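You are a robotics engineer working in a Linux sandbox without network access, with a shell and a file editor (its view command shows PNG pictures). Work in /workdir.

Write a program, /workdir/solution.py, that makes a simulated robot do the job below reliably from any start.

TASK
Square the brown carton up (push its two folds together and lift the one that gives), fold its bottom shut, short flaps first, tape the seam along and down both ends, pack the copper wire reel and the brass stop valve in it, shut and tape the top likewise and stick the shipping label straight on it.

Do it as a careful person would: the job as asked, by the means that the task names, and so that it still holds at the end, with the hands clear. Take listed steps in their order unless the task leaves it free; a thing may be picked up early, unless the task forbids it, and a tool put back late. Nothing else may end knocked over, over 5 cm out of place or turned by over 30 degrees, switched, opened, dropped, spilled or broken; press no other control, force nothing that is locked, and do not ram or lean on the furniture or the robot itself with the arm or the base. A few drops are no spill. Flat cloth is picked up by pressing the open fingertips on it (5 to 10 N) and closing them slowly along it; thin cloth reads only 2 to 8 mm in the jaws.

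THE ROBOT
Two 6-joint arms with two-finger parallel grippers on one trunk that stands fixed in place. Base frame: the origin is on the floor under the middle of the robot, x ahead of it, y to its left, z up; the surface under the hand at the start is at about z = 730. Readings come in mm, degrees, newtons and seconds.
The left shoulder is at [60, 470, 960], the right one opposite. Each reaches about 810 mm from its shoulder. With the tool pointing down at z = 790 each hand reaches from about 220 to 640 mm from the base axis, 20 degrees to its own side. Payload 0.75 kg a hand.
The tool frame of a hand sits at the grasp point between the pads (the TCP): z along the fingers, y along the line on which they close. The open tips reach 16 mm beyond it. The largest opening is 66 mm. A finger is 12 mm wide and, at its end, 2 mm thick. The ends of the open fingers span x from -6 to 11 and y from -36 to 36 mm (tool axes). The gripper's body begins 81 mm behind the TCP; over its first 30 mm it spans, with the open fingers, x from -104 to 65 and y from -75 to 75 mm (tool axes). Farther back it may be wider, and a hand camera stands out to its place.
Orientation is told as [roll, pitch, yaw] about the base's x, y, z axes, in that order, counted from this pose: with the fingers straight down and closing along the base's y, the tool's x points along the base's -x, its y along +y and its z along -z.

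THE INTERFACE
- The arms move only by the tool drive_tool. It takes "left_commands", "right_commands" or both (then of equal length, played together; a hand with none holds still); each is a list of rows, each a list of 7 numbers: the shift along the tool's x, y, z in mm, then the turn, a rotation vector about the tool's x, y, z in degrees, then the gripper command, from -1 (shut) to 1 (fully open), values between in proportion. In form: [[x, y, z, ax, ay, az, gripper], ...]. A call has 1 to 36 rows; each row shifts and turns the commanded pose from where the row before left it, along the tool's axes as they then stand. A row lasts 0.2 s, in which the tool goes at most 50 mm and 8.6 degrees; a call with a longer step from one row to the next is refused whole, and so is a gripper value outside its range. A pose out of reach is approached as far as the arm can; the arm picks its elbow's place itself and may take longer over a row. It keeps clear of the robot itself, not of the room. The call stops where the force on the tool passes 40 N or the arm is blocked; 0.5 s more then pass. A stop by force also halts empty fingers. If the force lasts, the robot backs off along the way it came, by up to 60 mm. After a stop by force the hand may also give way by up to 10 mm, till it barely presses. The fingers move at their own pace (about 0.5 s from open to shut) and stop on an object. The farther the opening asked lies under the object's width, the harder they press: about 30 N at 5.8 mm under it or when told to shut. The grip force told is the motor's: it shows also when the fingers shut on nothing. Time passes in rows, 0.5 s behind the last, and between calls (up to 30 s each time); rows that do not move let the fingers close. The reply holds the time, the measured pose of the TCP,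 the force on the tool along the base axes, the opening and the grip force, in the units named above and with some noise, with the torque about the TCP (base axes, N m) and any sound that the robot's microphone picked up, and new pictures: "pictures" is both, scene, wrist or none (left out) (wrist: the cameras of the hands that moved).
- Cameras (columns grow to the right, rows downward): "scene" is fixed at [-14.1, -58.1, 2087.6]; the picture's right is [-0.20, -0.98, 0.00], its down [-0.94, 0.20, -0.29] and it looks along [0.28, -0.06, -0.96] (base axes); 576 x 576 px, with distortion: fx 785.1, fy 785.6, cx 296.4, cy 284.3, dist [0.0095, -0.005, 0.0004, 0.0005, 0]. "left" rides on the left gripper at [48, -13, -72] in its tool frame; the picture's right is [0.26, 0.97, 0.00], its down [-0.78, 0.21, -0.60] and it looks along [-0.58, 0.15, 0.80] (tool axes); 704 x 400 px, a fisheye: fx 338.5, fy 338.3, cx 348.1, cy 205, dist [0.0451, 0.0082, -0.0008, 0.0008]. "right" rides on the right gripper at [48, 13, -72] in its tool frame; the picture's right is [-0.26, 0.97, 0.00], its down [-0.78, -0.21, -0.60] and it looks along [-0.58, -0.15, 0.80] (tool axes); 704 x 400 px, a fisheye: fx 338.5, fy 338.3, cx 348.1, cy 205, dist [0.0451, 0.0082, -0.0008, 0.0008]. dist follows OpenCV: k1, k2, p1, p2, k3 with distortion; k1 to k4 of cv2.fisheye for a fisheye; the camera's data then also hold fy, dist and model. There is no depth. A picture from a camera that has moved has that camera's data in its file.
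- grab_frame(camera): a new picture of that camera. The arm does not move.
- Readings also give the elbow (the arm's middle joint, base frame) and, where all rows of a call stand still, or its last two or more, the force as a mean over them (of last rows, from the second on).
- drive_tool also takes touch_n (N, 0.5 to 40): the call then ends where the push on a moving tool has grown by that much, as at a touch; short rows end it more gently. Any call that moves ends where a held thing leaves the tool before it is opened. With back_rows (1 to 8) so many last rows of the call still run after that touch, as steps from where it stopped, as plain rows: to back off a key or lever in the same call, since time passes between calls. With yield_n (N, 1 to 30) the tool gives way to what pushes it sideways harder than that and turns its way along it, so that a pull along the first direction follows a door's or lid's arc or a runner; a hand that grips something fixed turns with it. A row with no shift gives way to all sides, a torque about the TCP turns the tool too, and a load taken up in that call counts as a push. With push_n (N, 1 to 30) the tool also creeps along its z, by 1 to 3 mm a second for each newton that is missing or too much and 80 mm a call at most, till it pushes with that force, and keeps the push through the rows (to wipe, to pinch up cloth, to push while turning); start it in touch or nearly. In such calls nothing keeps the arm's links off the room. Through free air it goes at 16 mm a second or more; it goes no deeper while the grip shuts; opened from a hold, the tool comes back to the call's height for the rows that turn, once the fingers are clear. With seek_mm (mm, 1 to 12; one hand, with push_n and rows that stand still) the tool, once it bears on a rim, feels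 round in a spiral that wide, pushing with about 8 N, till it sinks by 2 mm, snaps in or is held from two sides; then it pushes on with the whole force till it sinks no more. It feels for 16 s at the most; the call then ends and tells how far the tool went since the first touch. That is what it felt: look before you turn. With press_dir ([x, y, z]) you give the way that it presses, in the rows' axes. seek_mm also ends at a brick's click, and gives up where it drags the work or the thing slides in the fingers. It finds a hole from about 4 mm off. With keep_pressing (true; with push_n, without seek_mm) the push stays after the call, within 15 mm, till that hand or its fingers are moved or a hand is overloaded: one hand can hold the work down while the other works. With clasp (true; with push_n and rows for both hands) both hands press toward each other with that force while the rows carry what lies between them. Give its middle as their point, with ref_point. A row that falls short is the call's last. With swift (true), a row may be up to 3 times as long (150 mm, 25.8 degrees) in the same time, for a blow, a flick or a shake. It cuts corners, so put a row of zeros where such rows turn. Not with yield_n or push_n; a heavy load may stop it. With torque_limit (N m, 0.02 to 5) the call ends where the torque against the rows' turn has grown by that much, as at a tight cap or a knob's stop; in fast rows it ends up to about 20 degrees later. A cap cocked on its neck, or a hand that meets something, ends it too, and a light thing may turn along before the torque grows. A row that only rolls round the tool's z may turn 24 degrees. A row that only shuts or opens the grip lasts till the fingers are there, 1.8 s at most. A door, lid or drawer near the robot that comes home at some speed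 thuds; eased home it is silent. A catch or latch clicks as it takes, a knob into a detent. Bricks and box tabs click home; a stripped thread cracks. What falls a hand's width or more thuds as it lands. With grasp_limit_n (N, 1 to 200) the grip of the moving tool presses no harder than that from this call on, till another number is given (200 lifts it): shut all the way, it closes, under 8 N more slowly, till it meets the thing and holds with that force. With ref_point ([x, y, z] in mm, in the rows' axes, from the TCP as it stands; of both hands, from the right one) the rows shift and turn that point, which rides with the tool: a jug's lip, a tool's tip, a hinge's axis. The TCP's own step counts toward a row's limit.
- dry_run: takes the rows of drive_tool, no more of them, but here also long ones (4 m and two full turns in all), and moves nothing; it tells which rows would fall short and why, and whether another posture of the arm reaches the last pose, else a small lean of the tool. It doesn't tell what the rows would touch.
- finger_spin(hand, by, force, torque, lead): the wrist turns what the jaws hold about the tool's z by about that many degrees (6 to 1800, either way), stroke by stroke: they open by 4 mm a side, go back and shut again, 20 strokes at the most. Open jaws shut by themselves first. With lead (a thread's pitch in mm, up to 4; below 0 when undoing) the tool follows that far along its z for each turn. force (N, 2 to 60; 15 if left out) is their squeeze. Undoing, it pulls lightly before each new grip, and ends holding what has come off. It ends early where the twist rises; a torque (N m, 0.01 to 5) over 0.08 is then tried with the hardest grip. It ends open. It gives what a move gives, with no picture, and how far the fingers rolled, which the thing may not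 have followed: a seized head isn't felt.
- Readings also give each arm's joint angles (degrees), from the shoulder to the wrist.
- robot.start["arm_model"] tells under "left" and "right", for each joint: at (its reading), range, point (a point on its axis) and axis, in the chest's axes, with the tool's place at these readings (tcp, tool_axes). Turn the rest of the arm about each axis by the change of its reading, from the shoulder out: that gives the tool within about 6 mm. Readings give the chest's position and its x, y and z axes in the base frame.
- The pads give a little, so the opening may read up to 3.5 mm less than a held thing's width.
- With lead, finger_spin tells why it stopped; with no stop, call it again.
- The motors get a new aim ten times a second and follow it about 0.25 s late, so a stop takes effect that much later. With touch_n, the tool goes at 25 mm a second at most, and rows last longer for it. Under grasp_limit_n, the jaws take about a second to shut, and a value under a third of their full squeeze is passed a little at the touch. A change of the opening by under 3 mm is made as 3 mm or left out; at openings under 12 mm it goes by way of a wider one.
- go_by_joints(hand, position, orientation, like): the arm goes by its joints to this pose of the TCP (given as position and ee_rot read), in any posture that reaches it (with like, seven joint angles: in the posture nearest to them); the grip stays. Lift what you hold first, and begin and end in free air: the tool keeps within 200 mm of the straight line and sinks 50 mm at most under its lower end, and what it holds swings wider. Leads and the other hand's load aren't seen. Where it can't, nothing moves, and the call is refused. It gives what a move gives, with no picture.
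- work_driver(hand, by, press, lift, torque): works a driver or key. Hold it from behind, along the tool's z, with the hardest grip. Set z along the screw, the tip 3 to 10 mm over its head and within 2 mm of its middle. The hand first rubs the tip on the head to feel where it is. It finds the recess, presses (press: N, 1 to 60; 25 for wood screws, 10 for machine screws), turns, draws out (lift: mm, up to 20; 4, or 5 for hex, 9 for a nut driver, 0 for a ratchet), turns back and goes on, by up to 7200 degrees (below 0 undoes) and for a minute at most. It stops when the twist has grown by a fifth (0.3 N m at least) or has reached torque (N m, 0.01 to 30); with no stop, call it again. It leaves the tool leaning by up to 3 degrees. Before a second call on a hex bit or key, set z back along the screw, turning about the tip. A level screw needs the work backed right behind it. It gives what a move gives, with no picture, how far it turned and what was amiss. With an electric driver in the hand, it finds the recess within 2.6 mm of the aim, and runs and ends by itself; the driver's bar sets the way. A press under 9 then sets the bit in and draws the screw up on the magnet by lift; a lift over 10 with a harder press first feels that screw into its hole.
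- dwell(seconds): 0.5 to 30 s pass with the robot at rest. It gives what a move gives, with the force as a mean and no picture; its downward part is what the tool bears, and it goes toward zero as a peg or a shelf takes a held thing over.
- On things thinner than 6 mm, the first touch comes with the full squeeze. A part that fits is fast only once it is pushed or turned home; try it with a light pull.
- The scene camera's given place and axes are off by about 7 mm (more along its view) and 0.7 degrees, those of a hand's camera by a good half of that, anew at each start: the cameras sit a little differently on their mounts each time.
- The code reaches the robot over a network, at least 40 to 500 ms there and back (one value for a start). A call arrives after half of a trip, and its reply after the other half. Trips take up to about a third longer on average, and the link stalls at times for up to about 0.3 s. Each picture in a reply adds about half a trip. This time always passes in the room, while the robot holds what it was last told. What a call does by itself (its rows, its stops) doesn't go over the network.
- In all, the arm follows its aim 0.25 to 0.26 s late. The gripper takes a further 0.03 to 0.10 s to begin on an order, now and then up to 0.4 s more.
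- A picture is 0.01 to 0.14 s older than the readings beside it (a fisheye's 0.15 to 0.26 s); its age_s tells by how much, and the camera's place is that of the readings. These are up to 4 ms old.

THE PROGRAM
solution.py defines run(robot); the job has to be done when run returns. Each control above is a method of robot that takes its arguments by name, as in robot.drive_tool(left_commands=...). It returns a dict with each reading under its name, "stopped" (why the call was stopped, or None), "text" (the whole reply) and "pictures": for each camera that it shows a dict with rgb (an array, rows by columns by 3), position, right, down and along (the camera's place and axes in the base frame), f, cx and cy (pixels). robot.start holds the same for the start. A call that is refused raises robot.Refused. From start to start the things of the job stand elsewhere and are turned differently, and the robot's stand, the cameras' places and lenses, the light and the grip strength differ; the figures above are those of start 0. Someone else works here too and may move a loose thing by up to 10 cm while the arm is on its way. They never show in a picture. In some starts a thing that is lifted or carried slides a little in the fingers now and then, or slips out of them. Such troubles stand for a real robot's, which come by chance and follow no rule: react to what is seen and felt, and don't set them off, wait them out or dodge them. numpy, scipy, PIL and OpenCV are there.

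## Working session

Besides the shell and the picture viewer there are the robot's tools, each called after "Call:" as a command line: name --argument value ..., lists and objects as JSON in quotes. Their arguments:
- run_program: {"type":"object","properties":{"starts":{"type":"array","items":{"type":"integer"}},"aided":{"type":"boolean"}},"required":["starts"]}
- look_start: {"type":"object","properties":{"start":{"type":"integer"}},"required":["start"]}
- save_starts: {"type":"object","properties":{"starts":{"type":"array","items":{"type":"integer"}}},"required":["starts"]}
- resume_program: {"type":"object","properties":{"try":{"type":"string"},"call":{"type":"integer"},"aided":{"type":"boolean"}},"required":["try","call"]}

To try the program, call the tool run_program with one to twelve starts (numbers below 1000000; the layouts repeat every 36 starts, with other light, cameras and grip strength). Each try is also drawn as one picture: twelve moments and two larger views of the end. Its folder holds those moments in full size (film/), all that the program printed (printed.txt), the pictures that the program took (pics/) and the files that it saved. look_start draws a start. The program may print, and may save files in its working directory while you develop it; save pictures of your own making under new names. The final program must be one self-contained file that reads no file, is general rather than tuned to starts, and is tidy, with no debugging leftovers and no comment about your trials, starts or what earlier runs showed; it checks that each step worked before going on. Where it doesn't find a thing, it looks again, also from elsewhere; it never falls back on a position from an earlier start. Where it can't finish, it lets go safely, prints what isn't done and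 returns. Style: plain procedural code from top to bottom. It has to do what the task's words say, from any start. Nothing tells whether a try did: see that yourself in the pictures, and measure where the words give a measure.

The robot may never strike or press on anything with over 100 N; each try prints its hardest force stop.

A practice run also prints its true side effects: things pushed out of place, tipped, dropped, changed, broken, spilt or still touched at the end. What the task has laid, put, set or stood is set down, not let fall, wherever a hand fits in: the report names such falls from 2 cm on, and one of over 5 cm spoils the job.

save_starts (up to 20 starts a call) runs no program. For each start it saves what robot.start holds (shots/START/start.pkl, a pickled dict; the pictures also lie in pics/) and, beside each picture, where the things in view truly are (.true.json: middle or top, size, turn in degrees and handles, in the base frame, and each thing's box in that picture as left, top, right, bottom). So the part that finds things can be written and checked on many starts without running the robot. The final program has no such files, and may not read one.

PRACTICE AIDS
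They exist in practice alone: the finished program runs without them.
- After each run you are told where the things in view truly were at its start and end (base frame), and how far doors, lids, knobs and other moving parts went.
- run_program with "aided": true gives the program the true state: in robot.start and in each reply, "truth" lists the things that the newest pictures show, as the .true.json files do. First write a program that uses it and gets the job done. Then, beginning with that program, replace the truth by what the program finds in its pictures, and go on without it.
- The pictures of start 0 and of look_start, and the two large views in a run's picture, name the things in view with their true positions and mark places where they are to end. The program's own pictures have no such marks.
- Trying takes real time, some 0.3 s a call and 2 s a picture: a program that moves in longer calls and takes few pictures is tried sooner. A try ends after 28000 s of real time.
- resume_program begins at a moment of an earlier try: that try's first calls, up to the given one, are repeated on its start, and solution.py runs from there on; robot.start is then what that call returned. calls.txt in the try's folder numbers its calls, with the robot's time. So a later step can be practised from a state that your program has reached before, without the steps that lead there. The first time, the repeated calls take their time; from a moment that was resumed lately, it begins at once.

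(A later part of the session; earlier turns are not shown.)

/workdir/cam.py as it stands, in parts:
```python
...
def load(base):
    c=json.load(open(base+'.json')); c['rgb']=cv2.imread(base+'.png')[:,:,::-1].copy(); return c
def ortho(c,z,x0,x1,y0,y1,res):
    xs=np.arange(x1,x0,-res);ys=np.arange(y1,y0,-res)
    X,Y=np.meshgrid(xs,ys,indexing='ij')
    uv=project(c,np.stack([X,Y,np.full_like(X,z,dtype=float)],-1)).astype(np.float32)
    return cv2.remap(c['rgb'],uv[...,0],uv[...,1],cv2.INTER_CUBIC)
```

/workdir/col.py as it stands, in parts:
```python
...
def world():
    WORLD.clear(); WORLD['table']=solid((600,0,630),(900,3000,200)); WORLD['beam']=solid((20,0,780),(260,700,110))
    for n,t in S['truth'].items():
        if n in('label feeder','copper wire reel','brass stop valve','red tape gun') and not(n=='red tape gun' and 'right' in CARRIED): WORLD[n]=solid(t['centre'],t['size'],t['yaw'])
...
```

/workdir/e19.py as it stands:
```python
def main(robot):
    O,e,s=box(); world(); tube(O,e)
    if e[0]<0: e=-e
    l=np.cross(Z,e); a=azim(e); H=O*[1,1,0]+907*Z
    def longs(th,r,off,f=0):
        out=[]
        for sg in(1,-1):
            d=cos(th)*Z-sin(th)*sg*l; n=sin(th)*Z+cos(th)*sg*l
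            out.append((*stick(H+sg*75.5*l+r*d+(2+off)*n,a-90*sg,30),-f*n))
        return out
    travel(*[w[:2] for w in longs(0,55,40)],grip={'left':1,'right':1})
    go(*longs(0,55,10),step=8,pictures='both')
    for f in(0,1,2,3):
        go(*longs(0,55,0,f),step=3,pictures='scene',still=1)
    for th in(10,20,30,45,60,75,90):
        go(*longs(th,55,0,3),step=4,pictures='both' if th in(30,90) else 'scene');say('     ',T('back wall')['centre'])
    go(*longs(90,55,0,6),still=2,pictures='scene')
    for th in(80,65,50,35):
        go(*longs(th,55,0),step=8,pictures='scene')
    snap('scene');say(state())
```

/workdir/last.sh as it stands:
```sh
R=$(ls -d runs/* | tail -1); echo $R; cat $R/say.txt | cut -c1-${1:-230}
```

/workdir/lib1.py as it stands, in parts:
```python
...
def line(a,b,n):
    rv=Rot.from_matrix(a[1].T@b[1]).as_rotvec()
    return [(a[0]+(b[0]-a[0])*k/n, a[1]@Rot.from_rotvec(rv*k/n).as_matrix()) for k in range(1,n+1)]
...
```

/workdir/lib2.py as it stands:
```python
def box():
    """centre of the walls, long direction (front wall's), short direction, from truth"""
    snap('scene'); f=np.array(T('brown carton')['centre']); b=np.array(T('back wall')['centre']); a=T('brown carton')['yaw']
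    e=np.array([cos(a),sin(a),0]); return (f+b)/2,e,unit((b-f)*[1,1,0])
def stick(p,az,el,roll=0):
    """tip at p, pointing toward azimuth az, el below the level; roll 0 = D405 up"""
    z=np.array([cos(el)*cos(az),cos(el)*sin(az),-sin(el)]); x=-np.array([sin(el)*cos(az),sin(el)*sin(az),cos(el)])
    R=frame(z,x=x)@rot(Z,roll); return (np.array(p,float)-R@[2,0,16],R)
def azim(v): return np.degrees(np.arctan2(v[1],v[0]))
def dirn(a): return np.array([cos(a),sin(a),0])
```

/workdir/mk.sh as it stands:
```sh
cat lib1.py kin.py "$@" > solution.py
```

```bash
cd /workdir; sh last.sh 400 | head -40
```

```text
runs/032_start1
-40 0 (820, 'row 19, 20, 21, 22, 23, 24, 25, 26, 27, 28, 29, 30, 31 (row 19: the arm would me')
20 0 (820, 'row 19, 20, 21, 22, 23, 24, 25, 26, 27, 28, 29, 30, 31 (row 19: the arm would me')
80 0 (820, 'row 19, 20, 21, 22, 23, 24, 25, 26, 27, 28, 29, 30, 31 (row 19: the arm would me')
120 0 (820, 'row 19, 20, 21, 22, 23, 24, 25, 26, 27, 28, 29, 30, 31 (row 19: the arm would me')
150 0 (820, 'row 19, 20, 21, 22, 23, 24, 25, 26, 27, 28, 29, 30, 31 (row 19: the arm would me')
180 0 (820, 'row 19, 20, 21, 22, 23, 24, 25, 26, 27, 28, 29, 30, 31 (row 19: the arm would me')
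210 0 (820, 'row 19, 20, 21, 22, 23, 24, 25, 26, 27, 28, 29, 30, 31 (row 19: the arm would me')
-40 -120 (830, 'row 18, 19, 20, 21, 22, 23, 24, 25, 26, 27, 28, 29, 30, 31 (row 18: the arm woul')
20 -120 (830, 'row 18, 19, 20, 21, 22, 23, 24, 25, 26, 27, 28, 29, 30, 31 (row 18: the arm woul')
80 -120 (830, 'row 18, 19, 20, 21, 22, 23, 24, 25, 26, 27, 28, 29, 30, 31 (row 18: the arm woul')
120 -120 (830, 'row 18, 19, 20, 21, 22, 23, 24, 25, 26, 27, 28, 29, 30, 31 (row 18: the arm woul')
150 -120 (830, 'row 18, 19, 20, 21, 22, 23, 24, 25, 26, 27, 28, 29, 30, 31 (row 18: the arm woul')
180 -120 (830, 'row 18, 19, 20, 21, 22, 23, 24, 25, 26, 27, 28, 29, 30, 31 (row 18: the arm woul')
210 -120 (820, 'row 19, 20, 21, 22, 23, 24, 25, 26, 27, 28, 29, 30, 31 (row 19: the arm would me')
-40 -240 (830, 'row 18, 19, 20, 21, 22, 23, 24, 25, 26, 27, 28, 29, 30, 31 (row 18: the arm woul')
20 -240 (830, 'row 18, 19, 20, 21, 22, 23, 24, 25, 26, 27, 28, 29, 30, 31 (row 18: the arm woul')
80 -240 (830, 'row 18, 19, 20, 21, 22, 23, 24, 25, 26, 27, 28, 29, 30, 31 (row 18: the arm woul')
120 -240 (830, 'row 18, 19, 20, 21, 22, 23, 24, 25, 26, 27, 28, 29, 30, 31 (row 18: the arm woul')
150 -240 (830, 'row 18, 19, 20, 21, 22, 23, 24, 25, 26, 27, 28, 29, 30, 31 (row 18: the arm woul')
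180 -240 (830, 'row 18, 19, 20, 21, 22, 23, 24, 25, 26, 27, 28, 29, 30, 31 (row 18: the arm woul')
210 -240 (830, 'row 18, 19, 20, 21, 22, 23, 24, 25, 26, 27, 28, 29, 30, 31 (row 18: the arm woul')
right hand would fall short: row 18, 19, 20, 21, 22, 23, 24, 25, 26, 27, 28, 29, 30, 31 (row 18: the arm would meet the robot's body; short by 5.0 mm and 0.0 degrees; no clear posture reaches the last pose from here; it does with the tool turned by [0.0, 29.0, 8.0] degrees about the base axes)
```

```bash
cd /workdir; cat cam.py dv.py | head -70
```

```text
import numpy as np, cv2, json
def project(c,P):
    P=np.asarray(P,float); d=P-np.asarray(c['position'])
    x=d@np.asarray(c['right']);y=d@np.asarray(c['down']);z=d@np.asarray(c['along'])
    k=c['dist']
    if c['model']=='fisheye':
        r=np.hypot(x,y)+1e-9; t=np.arctan2(r,z); t2=t*t
        s=t*(1+t2*(k[0]+t2*(k[1]+t2*(k[2]+t2*k[3]))))/r
        u,v=x*s,y*s
    else:
        x=x/z;y=y/z;r2=x*x+y*y;s=1+r2*(k[0]+r2*(k[1]+r2*k[4]))
        u=x*s+2*k[2]*x*y+k[3]*(r2+2*x*x); v=y*s+k[2]*(r2+2*y*y)+2*k[3]*x*y
    return np.stack([c['cx']+c['f']*u,c['cy']+c['fy']*v],-1)
def load(base):
    c=json.load(open(base+'.json')); c['rgb']=cv2.imread(base+'.png')[:,:,::-1].copy(); return c
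def ortho(c,z,x0,x1,y0,y1,res):
    xs=np.arange(x1,x0,-res);ys=np.arange(y1,y0,-res)
    X,Y=np.meshgrid(xs,ys,indexing='ij')
    uv=project(c,np.stack([X,Y,np.full_like(X,z,dtype=float)],-1)).astype(np.float32)
    return cv2.remap(c['rgb'],uv[...,0],uv[...,1],cv2.INTER_CUBIC)
exec(open('lib1.py').read()); exec(open('kin.py').read())
import cv2,glob,json,sys
from cam import *
MOUNT={'left':np.array([2.78,-.14,-2.18,-.26,.28,.04]),'right':np.array([-2.32,.18,1.3,.2,0,-.04]),'scene':np.array([0.41,-5.74,2.11,-0.02,-0.01,-0.09])}
def lastrun(): return sorted(glob.glob('runs/*'))[-1]
def views(run):
    L=pickle.load(open(run+'/log.pkl','rb'));V=[]
    for f in sorted(glob.glob(run+'/pics/*.png')):
        c=load(f[:-4]);h=c['name']=f.split('_')[-1][:-4];c['file']=f
        for i,r in enumerate(L):
            if 'left_position' in r: last=r
            p=r['pics'].get(h)
            if p is not None and np.allclose(p['position'],c['position'],atol=.06) and p['age_s']==c['age_s']: c['r']=last;c['i']=i;c['truth']=r.get('truth')
        if 'r' not in c: continue
        S['r']=c['r'];c['poses']={k:pose(k) for k in HANDS}
        A=np.column_stack([c['right'],c['down'],c['along']]);m=MOUNT[h];D=Rot.from_rotvec(m[3:],degrees=True).as_matrix()
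        if h=='scene': c['position']=c['position']+m[:3];A=D@A
        else:
            p,R=readpose(h);p2,R2=pose(h);c['position']=p2+R2@(R.T@(c['position']-p)+m[:3]);A=R2@D@R.T@A
        c['right'],c['down'],c['along']=A.T;V.append(c)
    return V
def plane(c,o,a,b,ra,rb,res=.5,grid=20):
    A,B=np.meshgrid(np.arange(*ra,res),np.arange(*rb,res));uv=project(c,o+A[...,None]*a+B[...,None]*b).astype(np.float32)
    im=cv2.remap(c['rgb'],uv[...,0],uv[...,1],cv2.INTER_CUBIC).copy()
    if grid:
        for i in range(ra[0]//grid*grid,ra[1],grid):
            for j in range(rb[0]//grid*grid,rb[1],grid): cv2.circle(im,(int((i-ra[0])/res),int((j-rb[0])/res)),2 if i%100==0 and j%100==0 else 1,(255,0,0) if i==0 or j==0 else (0,255,255),-1)
    return im
def sheet(tiles,cols,out='v/m.png'):
    h=max(t.shape[0] for t in tiles);w=max(t.shape[1] for t in tiles);W=np.zeros((h*((len(tiles)+cols-1)//cols),w*cols,3),np.uint8)
    for k,t in enumerate(tiles): W[k//cols*h:k//cols*h+t.shape[0],k%cols*w:k%cols*w+t.shape[1]]=t
    cv2.imwrite(out,W[:,:,::-1])
```

```bash
cd /workdir; python3 - <<'E'
from cam import *
T=[]
for s in(0,1,3,9,12,24):
    c=load(f'shots/{s}/pics/000_scene');row=[]
    for z in(730,820):
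        im=ortho(c,z,60,400,-700,700,2.).copy()
        for x in(150,200,250,300): cv2.line(im,(0,(400-x)//2),(12,(400-x)//2),(255,0,0));cv2.line(im,(345,(400-x)//2),(355,(400-x)//2),(255,0,0));cv2.putText(im,str(x),(14,(400-x)//2+4),0,.35,(255,255,0))
        row.append(im)
    T.append(np.hstack(row))
cv2.imwrite('v/m.png',np.vstack(T)[:,:,::-1])
E
```

```text
(no output)
```

View /workdir/v/m.png

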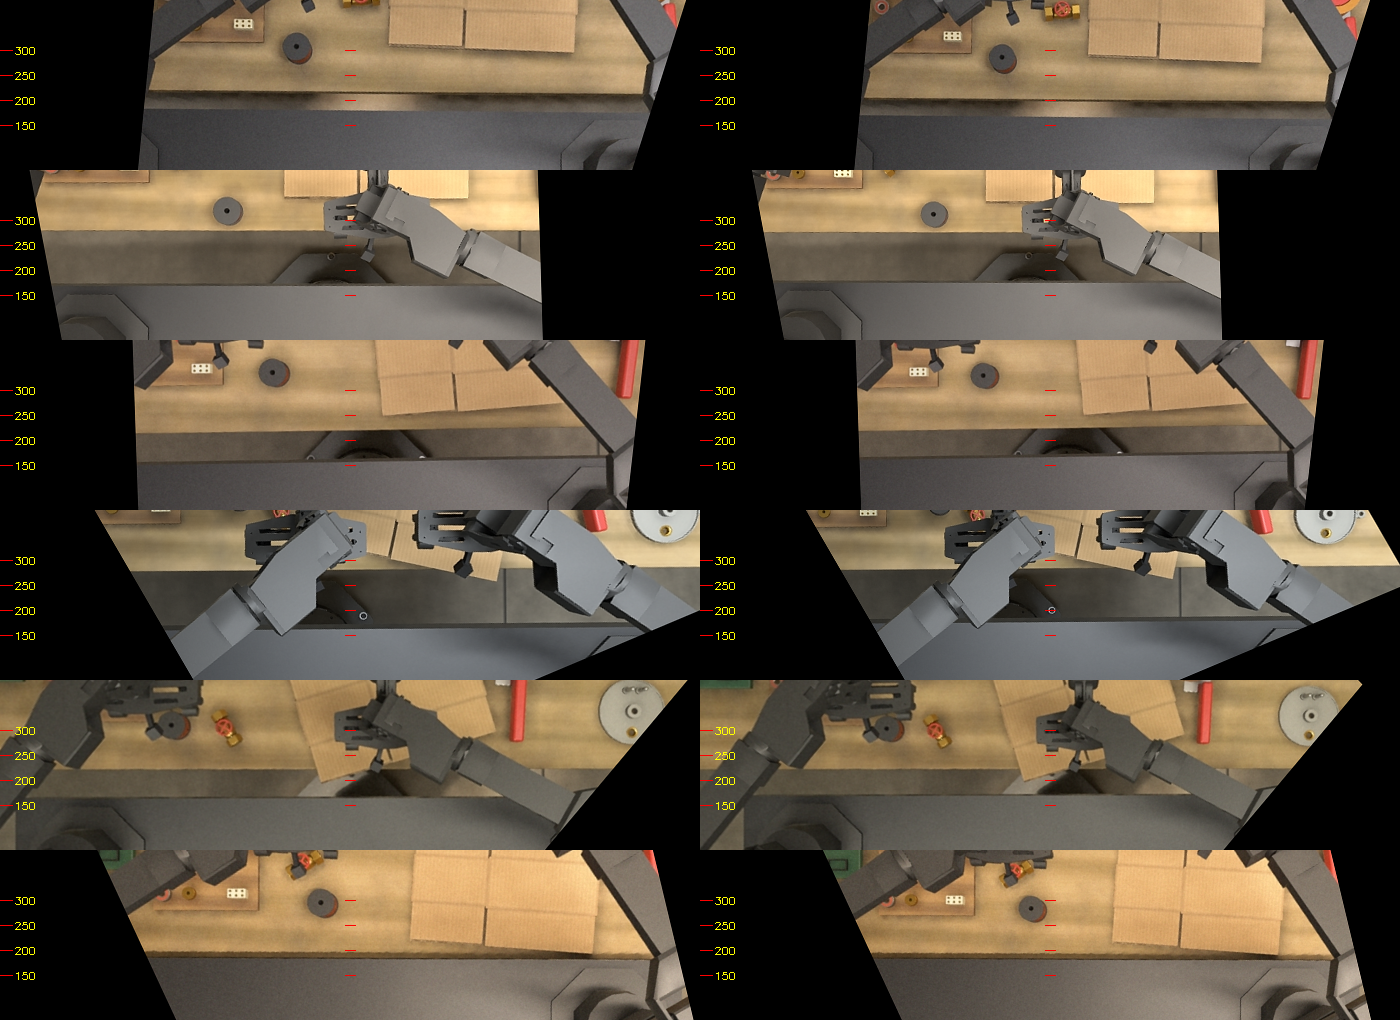

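```bash
cd /workdir; sed -i "s/WORLD\['beam'\]=solid((20,0,780),(260,700,110))/WORLD['beam']=solid((0,0,770),(350,1400,112)); WORLD.update({h+' base':solid((60,470*SIDE[h],850),(190,190,100)) for h in HANDS})/" col.py; sh mk.sh lib2.py col.py e19.py; python3 fake.py 029_start1 -1; head -3 /tmp/fake/say.txt
```

```text
FAKE
27
lines; last:
#21 76.1  |l [413.  -9. 963.] e[1. 4. 3.] F[-9.  3.  4.] w66 |r [ 405. -126.  963.] e[-1. -3.  2.] F[2. 2. 2.] w66  lw=100 rton[401.   9. 856.]y176t90 rw=100
lw=100 rton[401.   9. 856.]y176t90 rw=100
resumed from /workdir/runs/029_start1/log.pkl
#4 57.4  |l [418.  63. 972.] e[-3. -2. -7.] F[-9.  3.  4.] w66 |r [ 400. -198.  972.] e[ 2.  3. -2.] F[2. 2. 2.] w66  lw=100 rton[401.   9. 856.]y176t90 rw=100
#5 58.7  |l [416.  33. 972.] e[-1. -3. -4.] F[-9.  3.  4.] w66 |r [ 402. -168.  972.] e[ 1.  3. -2.] F[2. 2. 2.] w66  lw=100 rton[401.   9. 856.]y176t90 rw=100
```

Call:
resume_program --try "runs/029_start1" --call 22 --aided true

```text
start 1: the program ran to its end; ended at 84 s after 22 calls; force stops 0; side effects: carton is still touched; carton back is still touched; carton back bottom is still touched; carton front bottom is still touched; picture: runs/033_start1/film.png
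truly, at the start (base frame, mm): brown carton middle [470.0, 20.0, 732.0], turned -90.0 degrees; copper wire reel middle [317.0, 237.0, 749.0], turned 128.0 degrees; brown carton inside top [425.0, 20.0, 808.0], turned -90.0 degrees; brass stop valve middle [433.0, 316.0, 750.0], turned -51.0 degrees; shipping label middle [565.0, 255.0, 805.0], turned -90.0 degrees; brown carton front bottom flap middle [381.0, 20.0, 732.0], turned to 0.0 degrees (shut 90.0, open 0.0); brown carton left bottom flap middle [385.0, 55.0, 738.0], turned to 0.0 degrees (shut 90.0, open 0.0); brown carton back bottom flap middle [381.0, -130.0, 741.0], turned to 0.0 degrees (shut 90.0, open 0.0); brown carton left wall middle [470.0, 55.0, 738.0], turned to 2.0 degrees (shut 90.0, open 0.0); brown carton back wall middle [470.0, -130.0, 741.0], turned to 178.0 degrees (shut 90.0, open 0.0); terminal block middle [407.0, 433.0, 748.0], turned -90.0 degrees; terminal cover middle [531.0, 436.0, 751.0], turned -90.0 degrees; brown carton left top flap middle [555.0, 55.0, 738.0], turned to 0.0 degrees (shut 90.0, open 0.0); brown carton front top flap middle [559.0, 20.0, 732.0], turned to 0.0 degrees (shut 90.0, open 0.0); shaft cap middle [469.0, 475.0, 746.0], turned -90.0 degrees; label feeder middle [591.0, 255.0, 767.0], turned -90.0 degrees
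truly, at the end (base frame, mm): brown carton middle [377.0, -12.0, 881.0], turned 175.0 degrees; copper wire reel middle [317.0, 237.0, 749.0], turned 128.0 degrees; brown carton inside top [380.0, -84.0, 933.0], turned 175.0 degrees; shipping label middle [565.0, 255.0, 805.0], turned -90.0 degrees; brown carton front bottom flap middle [394.0, -5.0, 967.0], turned to 1.5 degrees (shut 90.0, open 0.0); brown carton back bottom flap middle [490.0, -121.0, 960.0], turned to 1.6 degrees (shut 90.0, open 0.0); brown carton back wall middle [473.0, -131.0, 873.0], turned to 45.0 degrees (shut 90.0, open 0.0); brown carton right bottom flap middle [332.0, -55.0, 981.0], turned to -1.3 degrees (shut 90.0, open 0.0); brown carton right wall middle [316.0, -63.0, 898.0], turned to 135.0 degrees (shut 90.0, open 0.0); brown carton left bottom flap middle [551.0, -72.0, 939.0], turned to -1.4 degrees (shut 90.0, open 0.0); brown carton front top flap middle [360.0, -21.0, 794.0], turned to -0.1 degrees (shut 90.0, open 0.0); brown carton left wall middle [534.0, -80.0, 856.0], turned to 135.0 degrees (shut 90.0, open 0.0); brown carton back top flap middle [456.0, -138.0, 787.0], turned to 1.3 degrees (shut 90.0, open 0.0); brown carton right top flap middle [300.0, -71.0, 815.0], turned to -0.0 degrees (shut 90.0, open 0.0); brown carton left top flap middle [518.0, -89.0, 774.0], turned to 0.0 degrees (shut 90.0, open 0.0); red tape gun middle [494.0, -359.0, 759.0], turned 4.0 degrees
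truly, parts that move: brown carton front bottom flap turns from 90 (shut) to 0 (open) degrees: 0 at the start, 0 to 7.8 on the way, 1.5 at the end; brown carton left bottom flap turns from 90 (shut) to 0 (open) degrees: 0 at the start, -5.9 to 0 on the way, -1.4 at the end; brown carton back bottom flap turns from 90 (shut) to 0 (open) degrees: 0 at the start, 0 to 11.1 on the way, 1.6 at the end; brown carton left wall turns from 90 (shut) to 0 (open) degrees: 2 at the start, 2 to 135.1 on the way, 135 at the end; brown carton back wall turns from 90 (shut) to 0 (open) degrees: 178 at the start, 45 to 178 on the way, 45 at the end; brown carton left top flap turns from 90 (shut) to 0 (open) degrees: 0 at the start, 0 to 0 on the way, 0 at the end; brown carton front top flap turns from 90 (shut) to 0 (open) degrees: 0 at the start, -0.3 to 2.1 on the way, -0.1 at the end; brown carton right wall turns from 90 (shut) to 0 (open) degrees: 99.9 at the start, 98.1 to 135.1 on the way, 135 at the end
```

```bash
cd /workdir; sh last.sh
```

```text
runs/033_start1
resumed from /workdir/runs/029_start1/log.pkl
#4 60.3  |l [418.  63. 972.] e[ -3.   1. -16.] F[ 6. -4. -2.] w66 |r [ 400. -198.  972.] e[-5.  0. -9.] F[-4. -2.  1.] w66  lw=100 rton[401.   9. 856.]y176t90 rw=100
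#5 61.7  |l [416.  33. 972.] e[ -3.   1. -12.] F[-5.  5.  0.] w66 |r [ 402. -168.  972.] e[ -4.   1. -10.] F[-4. -3.  1.] w66  lw=100 rton[401.   9. 856.]y176t90 rw=100
#6 63.6  |l [415.  23. 972.] e[ -1.   2. -12.] F[-5.  6.  1.] w66 |r [ 403. -158.  972.] e[-1. -2. -9.] F[-4. -2.  0.] w66  lw=98 rton[401.  10. 856.]y176t90 rw=98
#7 64.9  |l [415.  23. 972.] e[ -0.   2. -13.] F[-4.  4.  0.] w66 |r [ 403. -158.  972.] e[ -1.  -1. -10.] F[-4. -4.  0.] w66  bb=2 lw=98 rton[401.  10. 856.]y176t90 rw=98
#8 66.0  |l [415.  23. 972.] e[ -1.   1. -13.] F[-1.  4.  2.] w66 |r [ 403. -158.  972.] e[-1.  0. -9.] F[-4. -4.  2.] w66  bb=3 fb=2 lw=98 rton[401.  10. 856.]y176t90 rw=98
#9 67.2  |l [415.  23. 972.] e[ -1.  -0. -12.] F[-4.  5.  2.] w66 |r [ 403. -158.  972.] e[-1.  1. -9.] F[-3. -4.  0.] w66  bb=4 fb=3 lw=98 rton[401.  10. 856.]y176t90 rw=98
#10 68.5  |l [415.  13. 971.] e[  1.   4. -14.] F[-4.  8.  1.] w66 |r [ 403. -148.  971.] e[-0. -2. -9.] F[-4. -6.  1.] w66  bb=8 fb=8 lw=106 rton[400.   9. 856.]y176t90 rw=106
      [431.0, -141.0, 856.0]
#11 69.9  |l [414.   4. 969.] e[ -4.   0. -14.] F[-5.  6.  1.] w66 |r [ 404. -139.  969.] e[ -4.   1. -11.] F[-4. -5.  1.] w66  bb=5 fb=5 lb=-1 lw=131 rb=-1 rton[381.  -6. 856.]y176t90 rw=131
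      [471.0, -129.0, 856.0]
#12 71.2  |l [413.  -5. 965.] e[  2.   6. -17.] F[-6. 10.  2.] w66 |r [ 405. -130.  965.] e[  0.  -4. -12.] F[-4. -7.  1.] w66  bb=6 fb=5 lb=-2 lw=135 rb=-2 rton[378.  -9. 856.]y176t90 rw=135
      [477.0, -126.0, 856.0]
#13 73.1  |l [413. -17. 957.] e[ 14.  17. -19.] F[-4. 16.  3.] w66 |r [ 405. -118.  957.] e[  8. -15. -15.] F[ -5. -16.   4.] w66  bb=10 fb=8 lb=-5 lw=135 rb=-4 rton[379.  -9. 856.]y176t90 rw=135
      [477.0, -125.0, 856.0]
#14 74.6  |l [412. -26. 946.] e[ 30.  31. -22.] F[-4. 21.  4.] w66 |r [ 406. -109.  946.] e[ 15. -24. -16.] F[ -7. -20.   5.] w66  bb=11 fb=7 ft=2 lb=-6 lw=135 rb=-3 rton[379.  -6. 856.]y176t90 rw=135
      [476.0, -123.0, 856.0]
#15 76.2  |l [411. -32. 933.] e[ 38.  37. -16.] F[-8. 28.  9.] w66 |r [ 407. -103.  933.] e[ 21. -33. -18.] F[ -8. -27.   7.] w66  bb=2 bt=1 fb=2 ft=1 lb=-1 lw=135 rb=-1 rton[384.  -5. 856.]y174t90 rw=135
      [478.0, -125.0, 856.0]
#16 77.7  |l [411. -34. 919.] e[46. 41. -3.] F[-5. 31. 19.] w66 |r [ 407. -101.  919.] e[ 26. -35.  -5.] F[ -8. -30.  20.] w66  bb=2 bt=1 fb=2 ft=2 lb=-1 lw=135 rb=-1 rton[391.  -3. 856.]y173t90 rw=135
      [483.0, -125.0, 856.0]
#17 79.2  |l [411. -34. 919.] e[47. 42. -3.] F[-3. 28. 20.] w66 |r [ 407. -101.  919.] e[ 26. -35.  -5.] F[ -8. -30.  23.] w66  bb=2 bt=1 fb=2 ft=2 lb=-1 lw=135 rb=-1 rton[391.  -3. 856.]y173t90 rw=135
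#18 80.5  |l [411. -33. 928.] e[ 46.  40. -13.] F[ 4. 16.  2.] w66 |r [ 407. -102.  928.] e[ 25. -34. -14.] F[ -0. -16.  -2.] w66  bb=2 bt=2 fb=2 ft=1 lb=-1 lw=135 rb=-1 rton[391.  -4. 856.]y173t90 rw=135
#19 81.7  |l [412. -28. 942.] e[ 39.  36. -27.] F[10.  6. -5.] w66 |r [ 406. -107.  942.] e[ 20. -26. -13.] F[  2. -11.  -3.] w66  bb=2 bt=2 fb=2 lb=-1 lw=135 rb=-1 rton[383.  -9. 855.]y174t82 rw=135
#20 82.8  |l [412. -20. 954.] e[ 27.  27. -29.] F[ 9.  3. -5.] w66 |r [ 406. -115.  954.] e[ 11. -18. -13.] F[ 4. -6. -2.] w66  bb=2 bt=2 fb=2 lb=-1 lw=135 rb=-1 rton[370. -11. 867.]y174t81 rw=135
#21 84.0  |l [413.  -9. 963.] e[ 13.  15. -25.] F[ 7. -2. -4.] w66 |r [ 405. -126.  963.] e[  4.  -9. -13.] F[ 5. -0. -2.] w66  bb=2 bt=2 fb=2 lb=-1 lw=135 rb=-1 rton[369. -11. 883.]y174t84 rw=135
bb=2 bt=1 fb=2 lb=-1 lw=135 rb=-1 rton[377. -12. 881.]y175t84 rw=135
```

```bash
cd /workdir && ls
```

```text
cam.py
col.py
dv.py
e10.py
e11.py
e11b.py
e12.py
e13.py
e14.py
e15.py
e16.py
e17.py
e18.py
e19.py
e2.py
e20.py
e3.py
e4.py
e5.py
e6.py
e7.py
e8.py
e9.py
explore1.py
fake.py
kfit.py
kin.py
last.sh
lay.py
lib0.py
lib1.py
lib2.py
mk.sh
mont.py
pics
runs
sfm.py
shots
solution.py
start0
stiff.py
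t.py
truths.py
v
```

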